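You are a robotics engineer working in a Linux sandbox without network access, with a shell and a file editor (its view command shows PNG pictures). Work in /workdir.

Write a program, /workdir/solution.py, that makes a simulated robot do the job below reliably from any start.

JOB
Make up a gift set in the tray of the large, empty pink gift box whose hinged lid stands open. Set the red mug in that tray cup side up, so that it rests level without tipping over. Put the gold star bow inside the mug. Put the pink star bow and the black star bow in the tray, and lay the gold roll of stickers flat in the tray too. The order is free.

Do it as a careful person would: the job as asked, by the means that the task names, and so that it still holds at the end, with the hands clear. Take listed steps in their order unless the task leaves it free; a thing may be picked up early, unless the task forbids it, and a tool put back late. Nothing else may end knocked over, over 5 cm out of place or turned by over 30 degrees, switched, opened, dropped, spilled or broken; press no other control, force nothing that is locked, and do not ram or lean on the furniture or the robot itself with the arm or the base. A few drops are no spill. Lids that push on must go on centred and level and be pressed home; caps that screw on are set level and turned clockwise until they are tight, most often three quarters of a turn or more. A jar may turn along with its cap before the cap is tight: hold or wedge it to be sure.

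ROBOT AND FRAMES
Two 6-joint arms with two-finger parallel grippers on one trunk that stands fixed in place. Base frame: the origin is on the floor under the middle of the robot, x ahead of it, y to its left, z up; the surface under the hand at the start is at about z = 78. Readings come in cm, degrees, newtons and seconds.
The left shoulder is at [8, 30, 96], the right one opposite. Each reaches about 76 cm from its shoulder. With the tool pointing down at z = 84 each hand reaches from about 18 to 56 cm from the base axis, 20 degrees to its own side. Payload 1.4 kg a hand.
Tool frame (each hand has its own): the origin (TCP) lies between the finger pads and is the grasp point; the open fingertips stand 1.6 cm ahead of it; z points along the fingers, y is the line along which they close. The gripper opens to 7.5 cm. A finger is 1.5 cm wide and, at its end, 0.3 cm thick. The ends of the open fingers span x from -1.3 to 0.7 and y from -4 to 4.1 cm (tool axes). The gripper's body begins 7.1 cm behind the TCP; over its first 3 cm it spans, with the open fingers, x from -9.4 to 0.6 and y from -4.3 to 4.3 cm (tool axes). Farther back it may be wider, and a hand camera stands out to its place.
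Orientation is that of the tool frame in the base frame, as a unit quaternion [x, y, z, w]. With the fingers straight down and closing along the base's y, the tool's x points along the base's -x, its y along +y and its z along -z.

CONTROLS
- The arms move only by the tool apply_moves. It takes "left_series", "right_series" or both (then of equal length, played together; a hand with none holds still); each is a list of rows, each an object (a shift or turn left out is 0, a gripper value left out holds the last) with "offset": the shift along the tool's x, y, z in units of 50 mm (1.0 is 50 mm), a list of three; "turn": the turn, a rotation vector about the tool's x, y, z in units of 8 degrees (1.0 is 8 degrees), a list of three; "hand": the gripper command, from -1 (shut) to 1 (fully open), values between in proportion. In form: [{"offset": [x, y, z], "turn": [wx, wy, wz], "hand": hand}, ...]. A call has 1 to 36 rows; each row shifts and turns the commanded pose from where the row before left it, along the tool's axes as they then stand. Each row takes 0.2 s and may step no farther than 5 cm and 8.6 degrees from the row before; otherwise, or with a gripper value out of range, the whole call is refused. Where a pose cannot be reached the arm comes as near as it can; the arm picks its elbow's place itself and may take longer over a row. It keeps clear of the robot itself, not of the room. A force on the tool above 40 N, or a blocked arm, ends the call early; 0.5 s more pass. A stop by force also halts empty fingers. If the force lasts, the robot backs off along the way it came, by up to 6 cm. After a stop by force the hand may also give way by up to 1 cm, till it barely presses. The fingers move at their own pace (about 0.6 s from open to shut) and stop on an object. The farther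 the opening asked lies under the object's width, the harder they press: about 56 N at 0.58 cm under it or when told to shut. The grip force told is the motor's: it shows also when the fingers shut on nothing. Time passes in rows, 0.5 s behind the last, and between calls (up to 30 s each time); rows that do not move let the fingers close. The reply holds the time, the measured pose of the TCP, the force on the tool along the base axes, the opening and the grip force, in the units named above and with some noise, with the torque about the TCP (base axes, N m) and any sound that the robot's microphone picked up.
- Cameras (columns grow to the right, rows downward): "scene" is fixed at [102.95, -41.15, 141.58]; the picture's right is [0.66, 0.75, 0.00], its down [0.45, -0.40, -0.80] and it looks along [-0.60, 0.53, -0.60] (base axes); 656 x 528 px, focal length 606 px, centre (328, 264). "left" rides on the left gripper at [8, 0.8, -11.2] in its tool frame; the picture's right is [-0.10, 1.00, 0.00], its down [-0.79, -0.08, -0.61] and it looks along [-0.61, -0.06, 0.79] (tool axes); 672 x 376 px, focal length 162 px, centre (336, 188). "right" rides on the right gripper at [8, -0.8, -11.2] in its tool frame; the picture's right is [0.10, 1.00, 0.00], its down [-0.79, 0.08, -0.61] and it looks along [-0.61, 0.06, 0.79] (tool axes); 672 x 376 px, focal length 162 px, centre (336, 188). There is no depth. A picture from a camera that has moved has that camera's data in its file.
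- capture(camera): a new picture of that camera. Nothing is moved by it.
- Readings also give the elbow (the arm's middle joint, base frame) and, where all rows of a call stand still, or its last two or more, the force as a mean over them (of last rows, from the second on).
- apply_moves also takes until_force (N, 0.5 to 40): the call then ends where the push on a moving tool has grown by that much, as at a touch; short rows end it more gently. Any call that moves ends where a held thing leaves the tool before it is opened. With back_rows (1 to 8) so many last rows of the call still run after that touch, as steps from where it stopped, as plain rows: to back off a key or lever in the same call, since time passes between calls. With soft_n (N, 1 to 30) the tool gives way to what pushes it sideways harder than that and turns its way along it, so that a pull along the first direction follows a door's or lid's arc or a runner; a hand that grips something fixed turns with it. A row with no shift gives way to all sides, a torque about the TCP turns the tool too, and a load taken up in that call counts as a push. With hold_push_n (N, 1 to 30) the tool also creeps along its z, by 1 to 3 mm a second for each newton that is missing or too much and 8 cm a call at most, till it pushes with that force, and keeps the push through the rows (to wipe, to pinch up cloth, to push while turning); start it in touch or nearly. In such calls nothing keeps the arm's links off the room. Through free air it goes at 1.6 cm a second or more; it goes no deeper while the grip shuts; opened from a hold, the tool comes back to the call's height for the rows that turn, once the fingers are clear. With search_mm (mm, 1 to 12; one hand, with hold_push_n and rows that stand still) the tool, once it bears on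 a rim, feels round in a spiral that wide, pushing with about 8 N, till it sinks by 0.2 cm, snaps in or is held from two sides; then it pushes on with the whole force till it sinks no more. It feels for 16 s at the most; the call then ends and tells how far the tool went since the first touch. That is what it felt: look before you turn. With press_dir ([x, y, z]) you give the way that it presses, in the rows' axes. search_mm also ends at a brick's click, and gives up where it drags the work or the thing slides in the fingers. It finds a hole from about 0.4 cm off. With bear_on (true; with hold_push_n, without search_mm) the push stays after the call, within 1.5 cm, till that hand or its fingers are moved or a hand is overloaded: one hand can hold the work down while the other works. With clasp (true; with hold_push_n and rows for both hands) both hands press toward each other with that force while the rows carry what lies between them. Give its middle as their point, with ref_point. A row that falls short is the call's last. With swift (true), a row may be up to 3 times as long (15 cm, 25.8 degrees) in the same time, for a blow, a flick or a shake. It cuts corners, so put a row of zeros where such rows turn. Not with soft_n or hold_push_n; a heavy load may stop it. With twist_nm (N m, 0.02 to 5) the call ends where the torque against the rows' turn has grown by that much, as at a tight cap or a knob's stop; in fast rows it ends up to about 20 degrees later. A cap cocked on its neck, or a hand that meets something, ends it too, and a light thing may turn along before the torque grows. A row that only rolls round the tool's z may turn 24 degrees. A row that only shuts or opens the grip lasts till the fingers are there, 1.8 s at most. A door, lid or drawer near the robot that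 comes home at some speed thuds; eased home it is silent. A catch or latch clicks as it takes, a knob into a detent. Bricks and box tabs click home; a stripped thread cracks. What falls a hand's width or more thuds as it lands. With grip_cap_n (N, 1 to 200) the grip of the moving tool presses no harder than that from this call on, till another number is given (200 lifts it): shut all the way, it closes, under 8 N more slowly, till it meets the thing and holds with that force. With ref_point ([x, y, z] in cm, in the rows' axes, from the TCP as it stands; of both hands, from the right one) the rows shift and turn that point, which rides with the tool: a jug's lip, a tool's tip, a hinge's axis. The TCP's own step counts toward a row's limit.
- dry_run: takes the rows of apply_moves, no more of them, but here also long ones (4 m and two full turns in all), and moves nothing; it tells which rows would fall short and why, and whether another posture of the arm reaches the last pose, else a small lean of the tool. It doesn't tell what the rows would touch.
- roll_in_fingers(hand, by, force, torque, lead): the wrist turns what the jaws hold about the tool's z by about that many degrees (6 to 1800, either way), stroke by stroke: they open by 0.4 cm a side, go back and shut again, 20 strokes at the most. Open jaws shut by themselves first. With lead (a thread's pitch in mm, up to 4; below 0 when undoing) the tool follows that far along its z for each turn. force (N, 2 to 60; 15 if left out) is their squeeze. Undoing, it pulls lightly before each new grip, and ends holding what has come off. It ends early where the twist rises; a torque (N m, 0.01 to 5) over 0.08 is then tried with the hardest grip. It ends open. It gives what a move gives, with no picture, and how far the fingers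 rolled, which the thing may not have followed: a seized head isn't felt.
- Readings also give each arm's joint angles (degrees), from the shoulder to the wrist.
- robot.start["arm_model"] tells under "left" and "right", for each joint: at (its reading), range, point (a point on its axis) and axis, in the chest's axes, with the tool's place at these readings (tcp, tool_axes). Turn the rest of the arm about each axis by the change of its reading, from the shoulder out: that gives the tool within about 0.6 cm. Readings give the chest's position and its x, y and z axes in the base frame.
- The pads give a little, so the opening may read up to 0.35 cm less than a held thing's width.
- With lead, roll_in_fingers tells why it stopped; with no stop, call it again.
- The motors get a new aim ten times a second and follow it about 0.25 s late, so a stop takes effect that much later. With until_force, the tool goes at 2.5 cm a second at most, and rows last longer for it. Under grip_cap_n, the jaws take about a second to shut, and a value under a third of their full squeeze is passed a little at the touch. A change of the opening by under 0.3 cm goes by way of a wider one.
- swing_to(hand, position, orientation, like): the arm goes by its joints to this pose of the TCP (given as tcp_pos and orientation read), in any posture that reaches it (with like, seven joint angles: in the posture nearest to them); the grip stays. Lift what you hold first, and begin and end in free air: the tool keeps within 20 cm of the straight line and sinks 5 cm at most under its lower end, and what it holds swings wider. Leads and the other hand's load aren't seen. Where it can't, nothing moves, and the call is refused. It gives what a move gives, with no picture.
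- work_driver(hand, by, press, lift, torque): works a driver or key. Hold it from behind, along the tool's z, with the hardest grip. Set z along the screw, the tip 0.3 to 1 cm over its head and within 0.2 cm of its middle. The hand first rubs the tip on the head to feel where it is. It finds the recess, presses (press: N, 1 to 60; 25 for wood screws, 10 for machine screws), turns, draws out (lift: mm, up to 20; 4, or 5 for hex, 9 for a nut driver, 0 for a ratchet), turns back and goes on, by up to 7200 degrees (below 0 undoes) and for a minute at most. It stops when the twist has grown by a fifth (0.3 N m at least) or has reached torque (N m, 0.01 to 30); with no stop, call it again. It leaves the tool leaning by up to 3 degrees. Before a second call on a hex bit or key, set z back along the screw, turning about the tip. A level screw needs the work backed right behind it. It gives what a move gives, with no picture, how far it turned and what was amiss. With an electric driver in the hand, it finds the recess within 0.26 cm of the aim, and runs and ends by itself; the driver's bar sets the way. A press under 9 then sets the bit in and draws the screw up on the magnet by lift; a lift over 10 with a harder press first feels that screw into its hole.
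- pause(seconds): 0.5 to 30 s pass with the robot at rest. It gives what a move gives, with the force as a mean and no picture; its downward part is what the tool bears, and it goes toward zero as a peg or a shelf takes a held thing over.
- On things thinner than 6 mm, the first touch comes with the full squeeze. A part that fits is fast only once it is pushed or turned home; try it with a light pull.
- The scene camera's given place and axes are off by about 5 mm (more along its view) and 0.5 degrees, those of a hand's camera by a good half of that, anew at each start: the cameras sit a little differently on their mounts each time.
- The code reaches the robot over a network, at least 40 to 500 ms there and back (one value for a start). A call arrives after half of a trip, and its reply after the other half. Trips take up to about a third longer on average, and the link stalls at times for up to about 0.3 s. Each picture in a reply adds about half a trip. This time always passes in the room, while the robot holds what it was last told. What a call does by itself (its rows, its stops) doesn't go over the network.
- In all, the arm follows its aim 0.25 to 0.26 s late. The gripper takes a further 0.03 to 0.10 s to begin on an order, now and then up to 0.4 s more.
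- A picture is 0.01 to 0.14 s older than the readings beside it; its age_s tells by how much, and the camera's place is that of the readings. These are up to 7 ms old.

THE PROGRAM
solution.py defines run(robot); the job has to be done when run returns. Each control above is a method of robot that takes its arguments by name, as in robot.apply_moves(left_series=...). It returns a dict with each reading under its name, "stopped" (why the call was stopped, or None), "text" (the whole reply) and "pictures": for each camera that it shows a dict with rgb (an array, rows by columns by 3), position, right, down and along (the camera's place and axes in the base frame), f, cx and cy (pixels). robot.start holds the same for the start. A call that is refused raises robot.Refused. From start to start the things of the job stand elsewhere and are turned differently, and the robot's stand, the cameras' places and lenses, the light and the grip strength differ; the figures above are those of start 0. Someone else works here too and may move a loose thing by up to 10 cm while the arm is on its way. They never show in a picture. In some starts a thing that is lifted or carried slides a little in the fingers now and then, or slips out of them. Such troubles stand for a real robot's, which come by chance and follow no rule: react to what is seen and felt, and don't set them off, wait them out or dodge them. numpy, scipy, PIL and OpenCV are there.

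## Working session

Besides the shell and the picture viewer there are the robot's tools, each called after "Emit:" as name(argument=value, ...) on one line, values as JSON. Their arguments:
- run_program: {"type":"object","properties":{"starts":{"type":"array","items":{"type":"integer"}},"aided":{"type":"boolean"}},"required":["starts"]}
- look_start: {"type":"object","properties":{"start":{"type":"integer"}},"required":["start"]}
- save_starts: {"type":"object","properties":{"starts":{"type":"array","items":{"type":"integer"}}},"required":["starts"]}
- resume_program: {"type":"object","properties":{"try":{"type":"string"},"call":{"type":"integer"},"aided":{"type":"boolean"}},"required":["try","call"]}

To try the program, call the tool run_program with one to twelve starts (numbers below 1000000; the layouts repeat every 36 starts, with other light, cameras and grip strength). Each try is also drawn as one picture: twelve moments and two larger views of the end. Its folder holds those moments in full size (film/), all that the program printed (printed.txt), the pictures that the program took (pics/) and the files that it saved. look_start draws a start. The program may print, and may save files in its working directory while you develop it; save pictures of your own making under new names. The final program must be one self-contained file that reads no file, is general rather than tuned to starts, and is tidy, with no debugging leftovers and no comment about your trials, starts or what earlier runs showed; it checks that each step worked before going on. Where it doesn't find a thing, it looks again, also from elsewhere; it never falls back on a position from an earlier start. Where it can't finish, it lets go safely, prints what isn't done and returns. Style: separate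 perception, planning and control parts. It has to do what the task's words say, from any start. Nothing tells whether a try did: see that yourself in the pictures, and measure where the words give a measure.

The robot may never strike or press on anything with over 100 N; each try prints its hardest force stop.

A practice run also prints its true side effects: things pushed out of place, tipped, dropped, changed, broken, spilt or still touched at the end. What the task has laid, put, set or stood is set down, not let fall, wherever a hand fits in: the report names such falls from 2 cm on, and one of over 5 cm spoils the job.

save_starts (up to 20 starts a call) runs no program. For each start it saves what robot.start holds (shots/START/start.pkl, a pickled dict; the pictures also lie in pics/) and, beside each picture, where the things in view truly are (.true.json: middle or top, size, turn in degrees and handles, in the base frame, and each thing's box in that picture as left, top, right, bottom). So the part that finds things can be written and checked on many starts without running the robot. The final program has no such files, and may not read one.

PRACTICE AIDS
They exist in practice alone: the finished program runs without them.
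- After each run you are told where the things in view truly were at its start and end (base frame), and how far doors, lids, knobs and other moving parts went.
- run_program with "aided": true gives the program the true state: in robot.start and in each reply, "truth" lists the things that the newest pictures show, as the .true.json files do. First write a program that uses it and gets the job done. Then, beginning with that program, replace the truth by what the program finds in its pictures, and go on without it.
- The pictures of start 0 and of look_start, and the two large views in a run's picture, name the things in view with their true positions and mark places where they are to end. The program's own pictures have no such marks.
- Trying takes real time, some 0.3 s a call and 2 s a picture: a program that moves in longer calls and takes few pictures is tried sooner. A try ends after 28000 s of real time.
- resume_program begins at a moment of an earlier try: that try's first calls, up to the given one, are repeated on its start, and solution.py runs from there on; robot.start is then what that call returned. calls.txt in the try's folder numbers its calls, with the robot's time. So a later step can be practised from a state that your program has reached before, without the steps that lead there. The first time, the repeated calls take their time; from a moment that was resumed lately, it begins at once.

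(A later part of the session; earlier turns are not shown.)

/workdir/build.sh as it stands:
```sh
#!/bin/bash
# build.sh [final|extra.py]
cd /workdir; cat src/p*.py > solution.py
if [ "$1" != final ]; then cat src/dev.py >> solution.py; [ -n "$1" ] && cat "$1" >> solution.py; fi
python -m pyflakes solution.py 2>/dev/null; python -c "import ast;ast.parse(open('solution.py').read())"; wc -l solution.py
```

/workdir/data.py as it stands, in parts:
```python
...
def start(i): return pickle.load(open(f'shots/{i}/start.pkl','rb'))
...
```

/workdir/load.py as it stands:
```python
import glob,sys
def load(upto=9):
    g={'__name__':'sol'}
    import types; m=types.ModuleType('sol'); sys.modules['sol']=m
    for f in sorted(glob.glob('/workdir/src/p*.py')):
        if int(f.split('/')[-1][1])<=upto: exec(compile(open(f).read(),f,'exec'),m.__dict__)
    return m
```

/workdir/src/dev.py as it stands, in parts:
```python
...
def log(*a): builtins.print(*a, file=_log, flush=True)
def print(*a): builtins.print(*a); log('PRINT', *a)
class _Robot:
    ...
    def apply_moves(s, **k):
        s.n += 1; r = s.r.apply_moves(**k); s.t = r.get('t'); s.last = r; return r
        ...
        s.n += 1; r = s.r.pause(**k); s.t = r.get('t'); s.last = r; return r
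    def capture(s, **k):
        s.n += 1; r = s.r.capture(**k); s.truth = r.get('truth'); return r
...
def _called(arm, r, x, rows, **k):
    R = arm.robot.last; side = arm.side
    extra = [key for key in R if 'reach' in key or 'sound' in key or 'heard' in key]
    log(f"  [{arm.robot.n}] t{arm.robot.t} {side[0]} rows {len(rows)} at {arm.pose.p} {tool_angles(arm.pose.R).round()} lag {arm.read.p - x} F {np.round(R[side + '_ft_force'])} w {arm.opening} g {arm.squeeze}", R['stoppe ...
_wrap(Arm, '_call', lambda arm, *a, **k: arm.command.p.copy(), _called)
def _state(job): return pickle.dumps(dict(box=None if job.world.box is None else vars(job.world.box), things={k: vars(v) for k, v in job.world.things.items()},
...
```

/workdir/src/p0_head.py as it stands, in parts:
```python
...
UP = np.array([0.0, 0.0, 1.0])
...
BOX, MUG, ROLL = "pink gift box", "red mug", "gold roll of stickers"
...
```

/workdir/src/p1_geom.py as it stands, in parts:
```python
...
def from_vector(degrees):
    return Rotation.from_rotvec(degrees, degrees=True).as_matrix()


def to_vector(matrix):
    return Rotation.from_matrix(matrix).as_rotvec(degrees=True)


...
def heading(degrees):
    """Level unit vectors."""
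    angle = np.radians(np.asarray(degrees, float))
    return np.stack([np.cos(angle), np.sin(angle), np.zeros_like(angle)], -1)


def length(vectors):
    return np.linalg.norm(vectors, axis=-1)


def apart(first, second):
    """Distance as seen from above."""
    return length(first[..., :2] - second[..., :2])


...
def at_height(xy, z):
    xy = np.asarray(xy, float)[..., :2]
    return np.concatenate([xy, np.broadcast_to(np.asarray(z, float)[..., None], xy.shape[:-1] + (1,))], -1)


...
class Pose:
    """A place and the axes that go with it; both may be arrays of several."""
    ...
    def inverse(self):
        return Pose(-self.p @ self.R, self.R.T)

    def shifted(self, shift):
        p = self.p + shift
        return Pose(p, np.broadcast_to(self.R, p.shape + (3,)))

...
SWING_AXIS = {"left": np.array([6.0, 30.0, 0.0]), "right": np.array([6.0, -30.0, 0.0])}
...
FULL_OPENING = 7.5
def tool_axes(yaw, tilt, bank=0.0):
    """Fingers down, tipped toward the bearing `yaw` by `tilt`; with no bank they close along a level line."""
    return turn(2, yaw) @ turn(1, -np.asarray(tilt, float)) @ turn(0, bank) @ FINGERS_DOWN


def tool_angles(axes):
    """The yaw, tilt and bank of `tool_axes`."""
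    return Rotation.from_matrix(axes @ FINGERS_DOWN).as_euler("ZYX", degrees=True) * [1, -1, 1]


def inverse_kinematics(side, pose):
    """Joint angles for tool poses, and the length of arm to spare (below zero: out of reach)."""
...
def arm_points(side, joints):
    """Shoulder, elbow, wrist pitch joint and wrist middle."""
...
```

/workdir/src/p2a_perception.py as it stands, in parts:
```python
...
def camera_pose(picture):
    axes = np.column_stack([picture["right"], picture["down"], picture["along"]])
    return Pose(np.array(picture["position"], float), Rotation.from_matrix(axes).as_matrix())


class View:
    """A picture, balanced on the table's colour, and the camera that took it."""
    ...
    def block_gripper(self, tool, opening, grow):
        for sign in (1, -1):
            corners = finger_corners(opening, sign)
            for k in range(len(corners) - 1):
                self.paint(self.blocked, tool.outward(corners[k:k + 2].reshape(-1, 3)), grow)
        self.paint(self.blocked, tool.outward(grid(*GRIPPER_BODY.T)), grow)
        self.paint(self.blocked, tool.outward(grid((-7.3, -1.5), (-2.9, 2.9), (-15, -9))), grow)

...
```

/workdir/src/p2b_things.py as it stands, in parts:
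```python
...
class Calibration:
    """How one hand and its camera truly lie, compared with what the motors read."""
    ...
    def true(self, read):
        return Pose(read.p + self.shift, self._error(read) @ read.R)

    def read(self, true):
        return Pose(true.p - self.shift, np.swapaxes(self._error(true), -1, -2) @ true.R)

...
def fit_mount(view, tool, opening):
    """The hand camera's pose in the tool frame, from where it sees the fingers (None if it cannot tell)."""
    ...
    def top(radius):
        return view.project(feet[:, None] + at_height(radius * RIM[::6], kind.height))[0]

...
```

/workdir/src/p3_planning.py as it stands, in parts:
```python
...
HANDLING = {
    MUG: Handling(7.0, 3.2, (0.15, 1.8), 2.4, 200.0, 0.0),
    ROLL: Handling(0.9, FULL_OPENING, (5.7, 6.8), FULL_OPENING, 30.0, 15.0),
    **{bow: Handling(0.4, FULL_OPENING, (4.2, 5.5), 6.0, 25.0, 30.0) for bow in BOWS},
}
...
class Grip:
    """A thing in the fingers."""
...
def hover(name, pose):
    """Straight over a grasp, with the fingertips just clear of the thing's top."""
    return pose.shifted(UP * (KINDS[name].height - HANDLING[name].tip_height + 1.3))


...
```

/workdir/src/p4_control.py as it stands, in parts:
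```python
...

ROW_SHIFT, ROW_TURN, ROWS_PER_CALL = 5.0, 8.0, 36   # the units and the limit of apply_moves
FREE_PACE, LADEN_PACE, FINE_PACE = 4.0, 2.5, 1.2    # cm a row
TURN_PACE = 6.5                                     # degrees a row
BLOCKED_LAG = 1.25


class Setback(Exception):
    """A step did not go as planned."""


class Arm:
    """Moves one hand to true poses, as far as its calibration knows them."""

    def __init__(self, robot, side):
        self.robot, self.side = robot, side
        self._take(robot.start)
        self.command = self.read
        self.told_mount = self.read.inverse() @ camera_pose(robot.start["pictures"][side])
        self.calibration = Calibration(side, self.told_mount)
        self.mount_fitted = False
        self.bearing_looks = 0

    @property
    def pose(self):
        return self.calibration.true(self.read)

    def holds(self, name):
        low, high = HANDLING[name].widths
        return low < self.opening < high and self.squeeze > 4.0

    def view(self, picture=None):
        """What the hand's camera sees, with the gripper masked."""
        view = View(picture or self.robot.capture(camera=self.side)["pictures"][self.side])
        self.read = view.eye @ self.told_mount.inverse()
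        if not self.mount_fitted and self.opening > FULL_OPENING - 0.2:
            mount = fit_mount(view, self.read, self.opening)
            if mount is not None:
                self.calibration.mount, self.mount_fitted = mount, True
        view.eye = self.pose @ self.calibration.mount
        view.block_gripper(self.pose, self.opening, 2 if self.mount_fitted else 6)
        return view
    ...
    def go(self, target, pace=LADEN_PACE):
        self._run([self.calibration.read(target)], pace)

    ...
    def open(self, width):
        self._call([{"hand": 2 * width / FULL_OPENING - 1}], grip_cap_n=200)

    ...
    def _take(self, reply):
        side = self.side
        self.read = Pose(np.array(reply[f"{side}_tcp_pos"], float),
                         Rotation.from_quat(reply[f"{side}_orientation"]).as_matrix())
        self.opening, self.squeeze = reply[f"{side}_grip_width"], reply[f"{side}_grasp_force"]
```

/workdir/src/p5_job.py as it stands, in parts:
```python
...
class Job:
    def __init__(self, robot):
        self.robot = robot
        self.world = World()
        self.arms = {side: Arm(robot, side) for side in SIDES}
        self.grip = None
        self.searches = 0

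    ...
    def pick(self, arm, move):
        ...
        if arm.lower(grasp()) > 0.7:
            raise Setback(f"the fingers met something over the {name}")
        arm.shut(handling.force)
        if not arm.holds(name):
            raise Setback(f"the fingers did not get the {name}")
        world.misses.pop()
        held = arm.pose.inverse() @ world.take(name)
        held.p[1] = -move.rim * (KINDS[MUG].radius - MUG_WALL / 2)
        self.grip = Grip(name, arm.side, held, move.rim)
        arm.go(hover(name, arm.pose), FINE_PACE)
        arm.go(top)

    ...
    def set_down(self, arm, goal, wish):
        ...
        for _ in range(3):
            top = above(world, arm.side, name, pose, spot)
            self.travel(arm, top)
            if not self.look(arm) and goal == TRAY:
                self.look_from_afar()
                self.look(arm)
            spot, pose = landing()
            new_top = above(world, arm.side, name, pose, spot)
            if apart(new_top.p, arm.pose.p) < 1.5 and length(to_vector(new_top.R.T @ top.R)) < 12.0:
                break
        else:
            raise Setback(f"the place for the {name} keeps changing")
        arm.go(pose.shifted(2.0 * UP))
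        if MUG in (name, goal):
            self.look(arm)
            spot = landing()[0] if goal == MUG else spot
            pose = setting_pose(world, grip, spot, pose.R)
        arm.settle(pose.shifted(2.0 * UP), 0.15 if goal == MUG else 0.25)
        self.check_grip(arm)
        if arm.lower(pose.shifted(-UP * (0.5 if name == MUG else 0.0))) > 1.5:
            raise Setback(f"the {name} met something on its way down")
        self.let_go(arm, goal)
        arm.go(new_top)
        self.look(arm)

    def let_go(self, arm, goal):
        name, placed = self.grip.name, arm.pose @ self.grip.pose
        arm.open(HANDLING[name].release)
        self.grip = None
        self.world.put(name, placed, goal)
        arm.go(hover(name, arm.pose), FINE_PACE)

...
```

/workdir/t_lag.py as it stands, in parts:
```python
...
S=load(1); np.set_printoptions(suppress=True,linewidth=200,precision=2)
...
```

```bash
cd /workdir && cat >> t_lag.py <<'EOF'
print()
for f in sum([glob.glob(f'runs/{r}*/log.txt') for r in sys.argv[1:]],[]):
    last=None; pick=''
    for l in open(f):
        if l.startswith(('PICK','SET')): pick=' '.join(l.split())[:60]
        m=re.match(r'  \[(\d+)\] t\S+ (\w) rows (\d+) at \[(.*?)\] \[(.*?)\] lag \[(.*?)\] F \[(.*?)\] w (\S+) g (\S+)',l)
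        if not m: continue
        side='left' if m[2]=='l' else 'right'; p,a,lag,F=(np.array(m[k].split(),float) for k in (4,5,6,7))
        if abs(a[2])>5 and pick!=last:
            last=pick; j,sp=S.inverse_kinematics(side,S.Pose(p,S.tool_axes(*a)))
            print(f[5:15],m[1],side[0],p.round(),a,'lag',lag.round(1),'q',j.round(),'w',m[8],pick[:45])
EOF
python t_lag.py 009 | awk 'f;/^$/{f=1}' | sed -E 's/ +/ /g; s/\.( |\])/\1/g' | head -24
```

```text
009_start3 146 l [40 9 91] [-98 53 6] lag [ 0.8 0.5 -1 ] q [-17 17 111 31 -50 -68] w 0.82 SET table [36 9 78]
009_start3 200 r [71 -9 94] [ 6 57 -6] lag [-0.7 -0.1 -2.2] q [ 22 71 18 36 -20 -9] w 0.73 SET tray [71.72 -3.4 78.3 ]
009_start3 211 r [42 25 93] [ 70 61 -11] lag [ 0 -0.5 1.6] q [57 49 65 4 0 6] w 0.72 SET table None
009_start3 224 r [42 26 94] [ 71 65 -13] lag [0.3 0.5 2.4] q [58 50 66 -1 -1 6] w 3.21 PICK red mug right [59 55 0] rim -1 -> tra
009_start3 247 r [39 6 91] [57 42 -6] lag [ 0.3 -1.3 -0 ] q [ 48 22 100 15 0 7] w 0.68 SET table None
009_start3 265 r [40 7 92] [58 45 -7] lag [ 0.8 -0.2 0.8] q [ 48 23 100 12 -0 7] w 3.16 PICK red mug right [32 60 0] rim -1 -> tra
009_start3 275 r [35 7 93] [120 63 -9] lag [ 0.9 -0.1 1.3] q [37 27 98 24 58 59] w 3.16 PICK red mug right [112 65 0] rim 1 -> tra
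009_start3 303 l [36 5 88] [ -4 78 -10] lag [ 2 -1.2 1.5] q [-54 19 155 -69 39 12] w 3.22 PICK red mug left [-14 70 -0] rim -1 -> tr
009_start3 306 l [37 5 91] [ -2 82 -12] lag [ 0.9 -0.3 -0.6] q [-54 14 154 -68 39 8] w 3.22 PICK red mug left [-54 70 0] rim -1 -> tra
009_start3 326 r [34 9 93] [78 61 -7] lag [ 1 -0.6 1.1] q [ 50 14 122 -16 17 14] w 3.16 PICK red mug right [72 60 -0] rim 1 -> tra
009_start3 336 r [34 9 92] [ 86 61 -15] lag [ 0.8 -0.2 0.5] q [ 51 15 124 -19 16 17] w 3.16 PICK red mug right [32 60 0] rim -1 -> tra
009_start3 349 r [34 7 93] [120 63 -9] lag [ 0.8 -0.2 1.2] q [ 38 26 100 23 58 59] w 3.16 PICK red mug right [112 65 -0] rim 1 -> tr
009_start3 380 l [36 5 87] [-8 70 -6] lag [ 0.2 -0.4 0.2] q [-52 12 152 -49 35 17] w 3.24 PICK red mug left [-14 70 0] rim -1 -> tra
009_start3 385 l [35 6 89] [-7 69 -6] lag [ 0 -0 0] q [-53 5 152 -41 36 19] w 3.2 PICK red mug left [-55 70 -0] rim -1 -> tr
009_start3 414 r [33 9 93] [78 56 -7] lag [ 0.8 -0.2 1.2] q [ 52 14 117 -7 15 15] w 3.16 PICK red mug right [72 55 0] rim 1 -> tray
009_start3 424 r [33 9 92] [ 84 57 -14] lag [ 0.8 -0.2 0.3] q [ 52 14 122 -13 13 17] w 3.16 PICK red mug right [32 70 0] rim -1 -> tra
009_start3 435 r [38 5 92] [ 51 75 -19] lag [ 0.7 -0.2 0.8] q [ 56 17 134 -46 -23 -1] w 3.16 PICK red mug right [112 70 -0] rim 1 -> tr
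009_start3 464 l [32 8 90] [-48 61 -7] lag [-1.2 0.4 -1.9] q [-31 -12 156 -24 -21 -9] w 0.75 PICK red mug left [-55 65 -0] rim -1 -> tr
009_start3 468 l [64 -5 94] [-43 55 -6] lag [-0.8 0.2 -2 ] q [-28 72 14 41 -19 -9] w 0.75 SET tray [70.03 -5.24 78.3 ]
009_start3 499 r [ 36 -29 92] [34 66 -6] lag [ 0.7 -0.1 0.8] q [-15 -25 160 -14 38 23] w 3.16 PICK red mug right [29 60 0] rim -1 -> tra
009_start3 501 r [ 36 -29 92] [35 66 -7] lag [ 0.8 -0.1 0.9] q [-15 -25 160 -14 38 23] w 3.16 PICK red mug right [69 60 0] rim 1 -> tray
009_start1 163 l [64 14 87] [49 66 -6] lag [ 0.6 -0 1.6] q [-28 61 54 28 59 51] w 1.03 PICK red mug left [43 65 0] rim 1 -> tray 
009_start1 187 l [34 7 92] [-47 58 6] lag [ 0.5 -0.4 0.7] q [-38 -12 147 -13 -1 -5] w 2.38 SET table None
009_start0 153 l [ 31 -23 89] [-67 49 6] lag [1 0.4 0.1] q [-66 41 82 9 5 -1] w 0.86 SET table None
```

```bash
cd /workdir && cat > /tmp/exp.py <<'EOF'

def run(robot):
    f = open('exp.txt', 'w'); rob = _Robot(robot)
    global _log
    _log = open('log.txt', 'w')
    P = lambda *a: builtins.print(*a, file=f, flush=True)
    arm = Arm(rob, 'left')
    def show(tag):
        r = rob.last; arm._take(r); P(tag, arm.read.p, tool_angles(arm.read.R).round(1), r['stopped'], r['t'])
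    A = Pose(np.array([55., 45, 98]), tool_axes(20, 40)); arm.go(A, 4.0); show('A'); P(rob.last['text'][:1500])
    r = robot.dry_run(left_series=[{}]); P('DRY', r['text'][:600])
    rob.apply_moves(left_series=[{'offset': (A.R.T @ [0.9, 0, 0]).tolist()}] * 6); show('far'); P({k: v for k, v in rob.last.items() if 'reach' in k})
    rob.apply_moves(left_series=[{'offset': (A.R.T @ [-0.9, 0, 0]).tolist()}] * 6); show('back')
    q = Rotation.from_matrix(A.R).as_quat().tolist()
    rob.last = robot.swing_to(hand='left', position=A.p.tolist(), orientation=q, like=rob.last['left_joint angles']); show('swing'); P(rob.last['text'][:300])
    rob.apply_moves(left_series=[{}] * 2); show('still')
    for k in range(3):
        for dz in (0.9, -0.9):
            rob.apply_moves(left_series=[{'offset': (A.R.T @ [0, 0, dz]).tolist()}]); show(f'dz{dz}')
    rob.last = robot.swing_to(hand='left', position=(A.p + [0, 0, 1]).tolist(), orientation=q, like=rob.last['left_joint angles']); show('swing+1')
    rob.apply_moves(left_series=[{'offset': (A.R.T @ [0, 0, -0.9]).tolist()}] * 6, until_force=8); show('touch')
    for k in range(2):
        rob.apply_moves(left_series=[{'offset': (A.R.T @ [0, 0, 0.9]).tolist()}]); show('up4.5')
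    rob.apply_moves(left_series=[{'offset': (A.R.T @ [0, 0, -0.9]).tolist()}]); show('down4.5')
EOF
./build.sh /tmp/exp.py
```

```text
1959 solution.py
```

Emit:
run_program(starts=[3], aided=true)

```text
start 3: the program ran to its end; ended at 19 s after 17 calls; force stops 0; side effects: none; picture: runs/011_start3/film.png
truly, at the start (base frame, cm): mug middle [74.0, 13.6, 82.7], turned -168.0 degrees; pink large magnetic gift box tray top [77.0, -14.0, 78.2], turned -92.0 degrees; star bow middle [48.6, 20.0, 78.9], turned 79.0 degrees; star bow middle [49.0, 7.2, 78.9], turned -103.0 degrees; star bow middle [36.9, 20.1, 78.9], turned 146.0 degrees; seal sticker roll middle [43.4, -21.8, 79.5], turned 170.0 degrees; cord offcut middle [46.9, -32.0, 78.2]; black rag middle [47.4, -8.0, 78.2]; ribbon spool middle [68.0, 54.0, 79.4], turned -164.0 degrees; large magnetic gift box middle [77.0, -14.0, 81.5], turned -92.0 degrees
truly, at the end (base frame, cm): mug middle [74.0, 13.6, 82.7], turned -168.0 degrees; pink large magnetic gift box tray top [77.0, -14.0, 78.2], turned -92.0 degrees; star bow middle [48.6, 20.0, 78.9], turned 79.0 degrees; star bow middle [49.0, 7.2, 78.9], turned -103.0 degrees; star bow middle [36.9, 20.1, 78.9], turned 146.0 degrees; seal sticker roll middle [43.4, -21.8, 79.5], turned 170.0 degrees; cord offcut middle [46.9, -32.0, 78.2]; black rag middle [47.4, -8.0, 78.2]; ribbon spool middle [68.0, 54.0, 79.4], turned -164.0 degrees; sliding gift box middle [66.0, 70.0, 80.2], turned -180.0 degrees; pink magnetic gift box ribbon tab middle [78.3, 68.0, 79.6], turned to 0.0 degrees (shut -150.0, open 150.0); pink sliding gift box ribbon tab middle [88.4, 44.0, 80.3], turned to -0.0 degrees (shut -150.0, open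 150.0); pink magnetic gift box lid middle [84.6, 68.0, 83.9], turned to -0.0 degrees (shut 0.0, open 125.0); large magnetic gift box middle [77.0, -14.0, 81.5], turned -92.0 degrees; magnetic gift box middle [86.0, 68.0, 81.0], turned -90.0 degrees
truly, parts that move: pink magnetic gift box ribbon tab turns from -150 (shut) to 150 (open) degrees: 0 at the start, 0 to 0 on the way, 0 at the end; pink sliding gift box ribbon tab turns from -150 (shut) to 150 (open) degrees: -0 at the start, -0 to -0 on the way, -0 at the end; pink magnetic gift box lid turns from 0 (shut) to 125 (open) degrees: -0 at the start, -0 to -0 on the way, -0 at the end; pink sliding gift box drawer slides from 0 (shut) to 100 (open) mm: -0 at the start, -0 to -0 on the way, -0 at the end
```

```bash
cd /workdir && cat runs/011_start3/exp.txt | cut -c1-330
```

```text
A [54.77 44.69 98.04] [19.2 39.7  0.2] None 2.1
t: 2.1
left_tcp_pos: [54.77, 44.69, 98.04]
left_orientation: [-0.157, 0.927, 0.058, 0.334]
left_ft_force: [-7.2, -2.3, -2.6]
left_moment: [-0.01, -0.01, -0.05]
left_grip_width: 7.5
left_grasp_force: 0.0
left_joint angles: [-16.3, 26.4, 0.0, 78.0, 35.9, 92.1, 2.3]
left_elbow: [19.1, 33.93, 119.55]
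right_tcp_pos: [39.79, -30.31, 88.41]
right_orientation: [0.001, 1.0, -0.004, 0.002]
right_ft_force: [-0.5, -0.6, 0.8]
right_moment: [0.02, 0.03, -0.01]
right_grip_width: 7.51
right_grasp_force: 0.1
right_joint angles: [-0.3, 26.8, 0.0, 93.3, 59.7, 90.5, -0.2]
right_elbow: [19.89, -30.04, 119.62]
left joints allow a turn about the tool's z of: [120.0, -110.0]
chest position: [0.01, -0.01, 96.0]
chest axes: [[1.0, 0.0, -0.0001], [0.0, 1.0, 0.0], [0.0001, 0.0, 1.0]]
DRY every row is in reach
far [64.28 45.16 98.42] [19.7 40.7 -0.1] None 3.6
{'left hand out of reach, approached as far as the arm can': "row 3 (row 3: the arm can't take that pose from this posture; short by 4.3 cm and 0.0 degrees)"}
back [37.54 45.05 98.08] [20.  40.4  0.2] None 5.6
swing [54.82 45.02 98.26] [19.7 40.3 -0.1] None 7.0
t: 7.0
left_tcp_pos: [54.82, 45.02, 98.26]
left_orientation: [-0.16, 0.925, 0.058, 0.34]
left_ft_force: [-9.0, -1.9, -3.5]
left_moment: [0.01, -0.09, -0.07]
left_grip_width: 7.5
left_grasp_force: 0.1
left_joint angles: [-16.7, 26.2, 0.0, 78.1, 35.3, 91.8, 2.3]
left_elbow: [19.16, 33.83, 119.96]
righ
still [54.84 45.02 98.28] [19.7 40.3 -0.3] None 8.1
dz0.9 [ 54.92  45.05 102.94] [19.7 40.7 -0.2] None 9.0
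dz-0.9 [54.97 45.05 97.97] [19.8 39.9 -0.2] None 9.9
dz0.9 [ 55.05  45.07 102.95] [19.9 41.  -0.2] None 10.8
dz-0.9 [54.98 45.08 98.  ] [19.8 39.9 -0.2] None 11.7
dz0.9 [ 55.05  45.02 102.91] [19.9 40.8 -0.3] None 12.6
dz-0.9 [55.06 45.04 97.99] [19.8 39.8 -0.2] None 13.5
swing+1 [54.9  45.05 98.42] [19.9 39.5 -0.2] None 14.5
touch [54.94 45.06 98.16] [19.8 39.5 -0.3] stopped in row 1 (left hand): the force on the tool changed by as much as was asked; the commanded pose now lies on the row's line, as far along as the tool got 15.9
up4.5 [ 54.97  44.97 103.3 ] [20.  40.7 -0.3] None 16.8
up4.5 [ 54.9   44.99 107.99] [20.1 41.  -0.3] None 17.7
down4.5 [ 55.05  45.09 102.02] [19.9 38.8 -0.1] None 18.6
```

```bash
cd /workdir && python - <<'EOF'
p='src/p4_control.py'; s=open(p).read()
a=s.index("ROW_SHIFT,"); 
s=s[:a]+'''ROW_SHIFT, ROW_TURN, ROWS_PER_CALL = 5.0, 8.0, 36   # the units and the limit of apply_moves
FREE_PACE, LADEN_PACE, FINE_PACE = 4.0, 2.5, 1.2    # cm a row
TURN_PACE = 6.5                                     # degrees a row
MUG_SAG = 0.00062                                   # radians that a joint gives for each cm of the mug's lever


class Setback(Exception):
    """A step did not go as planned."""


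class Arm:
    """Moves one hand to true poses, as far as its calibration knows them."""

    def __init__(self, robot, side):
        self.robot, self.side = robot, side
        self._take(robot.start)
        self.aim = self.command = self.read   # the command is the aim, raised against the sag of a load
        self.adrift = False                   # whether the robot's own commanded pose may differ from ours
        self.bears_mug = False
        self.told_mount = self.read.inverse() @ camera_pose(robot.start["pictures"][side])
        self.calibration = Calibration(side, self.told_mount)
        self.mount_fitted = False
        self.bearing_looks = 0

    @property
    def pose(self):
        return self.calibration.true(self.read)

    def holds(self, name):
        low, high = HANDLING[name].widths
        return low < self.opening < high and self.squeeze > 4.0

    def view(self, picture=None):
        """What the hand's camera sees, with the gripper masked."""
        view = View(picture or self.robot.capture(camera=self.side)["pictures"][self.side])
        self.read = view.eye @ self.told_mount.inverse()
        if not self.mount_fitted and self.opening > FULL_OPENING - 0.2:
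            mount = fit_mount(view, self.read, self.opening)
            if mount is not None:
                self.calibration.mount, self.mount_fitted = mount, True
        view.eye = self.pose @ self.calibration.mount
        view.block_gripper(self.pose, self.opening, 2 if self.mount_fitted else 6)
        return view

    def follow(self, path, pace):
        """Runs along a dense path through free air."""
        if self.adrift:
            self._anchor()
        path = self.calibration.read(path)
        corners = [self.aim]
        for k in range(len(path.p)):
            if k == len(path.p) - 1 or self._steps(corners[-1], path[k + 1], pace) > 1:
                corners.append(path[k])
        self._run(corners[1:], pace)

    def go(self, target, pace=LADEN_PACE):
        self._run([self.calibration.read(target)], pace)

    def settle(self, target, tolerance=0.15):
        """Takes out what friction and sag leave between the hand and a pose close by."""
        for _ in range(4):
            error = target.p - self.pose.p
            if length(error * (1.0, 1.0, 0.3)) < tolerance:
                return
            self._nudge(target, error * (1.0, 1.0, 0.5))

    def lower(self, target):
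        """Goes down to a pose in short steps, stopping where it meets something; tells the height left."""
        friction = 0.7 + 0.02 * apart(target.p, SWING_AXIS[self.side]) + 0.5 * self.bears_mug
        for _ in range(20):
            error = target.p - self.pose.p
            if error[2] > -0.12 or self.read.p[2] - self.aim.p[2] > friction:
                break
            sideways = np.where(np.abs(error[:2]) > 0.08, 0.7 * error[:2], 0.0)
            self._nudge(target, np.r_[sideways, max(error[2], -1.0)])
        return self.pose.p[2] - target.p[2]

    def rest_mug(self):
        """Stops bearing the mug's weight, so that the ground takes it."""
        self.bears_mug = False
        self._run([Pose(at_height(self.aim.p, self.read.p[2] - 0.6), self.aim.R)], FINE_PACE / 2)

    def open(self, width):
        self._call([{"hand": 2 * width / FULL_OPENING - 1}], grip_cap_n=200)

    def shut(self, force):
        self._call([{"hand": -1.0}], grip_cap_n=force)
        for _ in range(3):
            before = self.opening
            self._call([{}])
            if abs(self.opening - before) < 0.08:
                return

    def _nudge(self, target, shift):
        self._run([Pose(self.aim.p + shift, self.calibration.read(target).R)], FINE_PACE)

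    @staticmethod
    def _steps(first, last, pace):
        return max(length(last.p - first.p) / pace, length(to_vector(first.R.T @ last.R)) / TURN_PACE)

    def _command_for(self, aim):
        """The pose to ask for: raised against the mug's weight, and within reach."""
        if self.bears_mug:
            levers = aim.p - arm_points(self.side, inverse_kinematics(self.side, aim)[0])[:3]
            lifts = MUG_SAG * np.cross(levers, UP)
            aim = Pose(aim.p + np.cross(lifts, levers).sum(0), from_vector(np.degrees(lifts.sum(0))) @ aim.R)
        for _ in range(3):
            joints, spare = inverse_kinematics(self.side, aim)
            aim = aim.shifted(heading(joints[0]) * min(spare - 0.1, 0.0))
        return aim

    def _anchor(self):
        """Makes the robot's commanded pose and ours the same again."""
        command = self._command_for(self.read)
        try:
            self._take(self.robot.swing_to(hand=self.side, position=command.p.tolist(), like=self.joints,
                                           orientation=Rotation.from_matrix(command.R).as_quat().tolist()))
        except self.robot.Refused:
            return
        self.aim, self.command, self.adrift = self.read, command, False

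    def _run(self, aims, pace):
        rows, last = [], self.command
        for corner in map(self._command_for, aims):
            count = max(int(np.ceil(self._steps(last, corner, pace) - 0.05)), 1)
            shift, spin = (corner.p - last.p) / count, to_vector(last.R.T @ corner.R) / count
            for _ in range(count):
                rows.append({"offset": (shift @ last.R / ROW_SHIFT).tolist(), "turn": (spin / ROW_TURN).tolist()})
                last = Pose(last.p + shift, last.R @ from_vector(spin))
        self.aim, self.command = aims[-1], last
        for first in range(0, len(rows), ROWS_PER_CALL):
            if not self._call(rows[first:first + ROWS_PER_CALL]):
                break

    def _call(self, rows, **options):
        """Sends rows; tells whether all were within reach."""
        try:
            reply = self.robot.apply_moves(**{f"{self.side}_series": rows}, **options)
            self._take(reply)
            trouble, short = reply["stopped"], any("out of reach" in key for key in reply)
        except self.robot.Refused as refusal:
            trouble, short = str(refusal), True
        if trouble or short:
            self.bears_mug &= self.holds(MUG)
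            self.aim, self.command, self.adrift = self.read, self._command_for(self.read), True
        if trouble:
            raise Setback(f"the {self.side} arm was stopped: {trouble}")
        return not short

    def _take(self, reply):
        side = self.side
        self.read = Pose(np.array(reply[f"{side}_tcp_pos"], float),
                         Rotation.from_quat(reply[f"{side}_orientation"]).as_matrix())
        self.joints = list(reply[f"{side}_joint angles"])
        self.opening, self.squeeze = reply[f"{side}_grip_width"], reply[f"{side}_grasp_force"]
'''
open(p,'w').write(s)

p='src/p5_job.py'; s=open(p).read()
s=s.replace("""        self.grip = Grip(name, arm.side, held, move.rim)
        arm.go(hover(name, arm.pose), FINE_PACE)
""","""        self.grip, arm.bears_mug = Grip(name, arm.side, held, move.rim), name == MUG
        arm.go(hover(name, Pose(arm.pose.p, move.axes)), FINE_PACE)
""")
s=s.replace("if apart(new_top.p, arm.pose.p) < 1.5 and length(to_vector(new_top.R.T @ top.R)) < 12.0:","if apart(new_top.p, top.p) < 2.0 and length(to_vector(new_top.R.T @ top.R)) < 12.0:")
s=s.replace("""        arm.go(pose.shifted(2.0 * UP))
        if MUG in (name, goal):""","""        arm.settle(new_top, 0.6)
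        arm.go(pose.shifted(2.0 * UP))
        if MUG in (name, goal):""")
s=s.replace("if arm.lower(pose.shifted(-UP * (0.5 if name == MUG else 0.0))) > 1.5:","if arm.lower(pose) > 1.5:")
s=s.replace("""        name, placed = self.grip.name, arm.pose @ self.grip.pose
""","""        if arm.bears_mug:
            arm.rest_mug()
        name, placed = self.grip.name, arm.pose @ self.grip.pose
""")
s=s.replace("""            self.grip = None
            self.searches = 0""","""            self.grip, arm.bears_mug, self.searches = None, False, 0""")
open(p,'w').write(s)

p='src/dev.py'; s=open(p).read()
s=s.replace("lag {arm.read.p - x} F","lag {arm.read.p - x.p} {(tool_angles(arm.read.R) - tool_angles(x.R)).round()} F").replace("arm.command.p.copy(), _called","arm.aim, _called")
s=s.replace("    def capture(s, **k):","    def swing_to(s, **k):\n        s.n += 1; r = s.r.swing_to(**k); s.t = r.get('t'); s.last = r; log(f'  [{s.n}] ANCHOR'); return r\n    def capture(s, **k):")
open(p,'w').write(s)
EOF
grep -E "^(PICK|SET|PRINT|SEARCH|INSPECT|GOLD|LOOK|     truth)" runs/009_start1/log.txt | sed -E 's/twist.*shift \[[^]]*\]//; s/ +/ /g; s/\[ /[/g; s/\. /  /g; s/\.\]/]/g; s/ +/ /g; s/red mu[^ ]* [^ ]*//; s/gold r\[[^]]*\]//; s/mug\[[^]]*\]//; s/seal\[[^]]*\]//' | cut -c1-140 | awk '/PICK pink/{f=1} f' | head -52
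```

```text
PICK pink star bow right [56 30 0] rim 0 -> tray [61.75 -10.57 78.3 ] cost 0.4
LOOK [65] right False |  pink s[37.3 19.7] black [23.7 23.4]  h4
 truth  star[38 18.1 78.9] star[24.5 22 78.9] 
LOOK [67] right False |  pink s[37.3 19.9] black [23.6 23.7]  h2
 truth  star[38 18.1 78.9]<tool [2.2 -1.2 3.6]> star[24.5 22 78.9] 
PRINT Setback: the pink star bow is not where it was
LOOK [69] scene None |  pink s[37.3 19.9] black [25.3 20.8]  h2
 truth  star[38 18.1 78.9] star[24.5 22 78.9] 
PICK pink star bow right [78 35 0] rim 0 -> tray [73.01 -29.45 78.3 ] cost 1.5
LOOK [72] right False |  pink s[37.5 19.9] black [23.9 23.6]  h3
 truth  star[38 18.1 78.9] star[24.5 22 78.9] 
LOOK [74] right False |  pink s[37.6 19.9] black [23.9 23.4]  h2
 truth  star[38 18.1 78.9]<tool [3.9 -0.7 3 ]> star[24.5 22 78.9] 
SET tray [73.01 -29.45 78.3 ]
LOOK [86] right True grip [0.68 -0 1.92] up [-0.18 -0.01 0.98] |  black [23.9 23.4]  h2
 truth  star[69.4 -28.8 90.9]tilt11<tool [0.4 0 0.6]> star[24.5 22 78.9] 
LOOK [98] right True |  black [23.9 23.4]  pink s[72.6 -29.5] h3
 truth  star[72.5 -29.4 79.2] star[24.5 22 78.9] 
LOOK [99] scene None |  black [25.1 20.8]  pink s[72.6 -29.5] h3
 truth  star[72.5 -29.4 79.2] star[24.5 22 78.9] 
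PICK black star bow right [69 20 0] rim 0 -> tray [61.2 -29.1 78.3] cost 0.7
LOOK [102] right False |  black [23.5 23.4]  pink s[72.6 -29.5] h3
 truth  star[72.5 -29.4 79.2] star[24.5 22 78.9]
PRINT Setback: the black star bow is not where it was
LOOK [103] scene None |  black [25.1 20.6]  pink s[72.6 -29.5] h27
 truth  star[72.5 -29.4 79.2] star[24.5 22 78.9] 
PICK black star bow right [109 30 -0] rim 0 -> tray [62.67 -29.15 78.3 ] cost 1.3
LOOK [106] right False |  black [24.2 23.6]  pink s[72.6 -29.5] h27
 truth  star[72.5 -29.4 79.2] star[24.5 22 78.9] 
PRINT Setback: the black star bow is not where it was
LOOK [107] scene None |  black [24.2 23.6]  pink s[72.6 -29.5] h25
 truth  star[72.5 -29.4 79.2] star[24.5 22 78.9] 
PICK black star bow right [91 25 0] rim 0 -> tray [62.67 -29.15 78.3 ] cost 1.1
LOOK [110] right False |  black [23.7 23.7]  pink s[72.6 -29.5] h27
 truth  star[72.5 -29.4 79.2] star[24.5 22 78.9] 
LOOK [112] right False |  black [25.4 18.1]  pink s[72.6 -29.5] h27
 truth  star[72.5 -29.4 79.2] star[26.1 16.1 78.9]<tool [8.5 -2 1.2]> 
PRINT Setback: the black star bow is not where it was
LOOK [114] scene None |  black [26.9 13.8]  pink s[72.6 -29.5] h24
 truth  star[72.5 -29.4 79.2] star[26.5 15 78.9] 
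PICK black star bow right [64 20 0] rim 0 -> tray [61.2 -29.1 78.3] cost 0.1
LOOK [117] right False |  black [25.9 16.4]  pink s[72.6 -29.5] h2
 truth  star[72.5 -29.4 79.2] star[26.5 15 78.9] 
PRINT Setback: the black star bow is not where it was
LOOK [118] scene None |  black [26.9 13.8]  pink s[72.6 -29.5] h2
 truth  star[72.5 -29.4 79.2] star[26.5 15 78.9] 
PICK black star bow right [25 10 -0] rim 0 -> tray [61.2 -29.1 78.3] cost 0.5
LOOK [121] right True |  black [26.3 14.8]  pink s[72.6 -29.5] h2
 truth  star[72.5 -29.4 79.2] star[26.5 15 78.9] 
LOOK [123] right True |  black [26.1 15.2]  pink s[72.6 -29.5] h3
 truth  star[72.5 -29.4 79.2] star[26.5 15 78.9]<tool [0.4 0.5 4.6]> 
LOOK [126] right True |  black [26.4 15.3]  pink s[72.6 -29.5] h7
```

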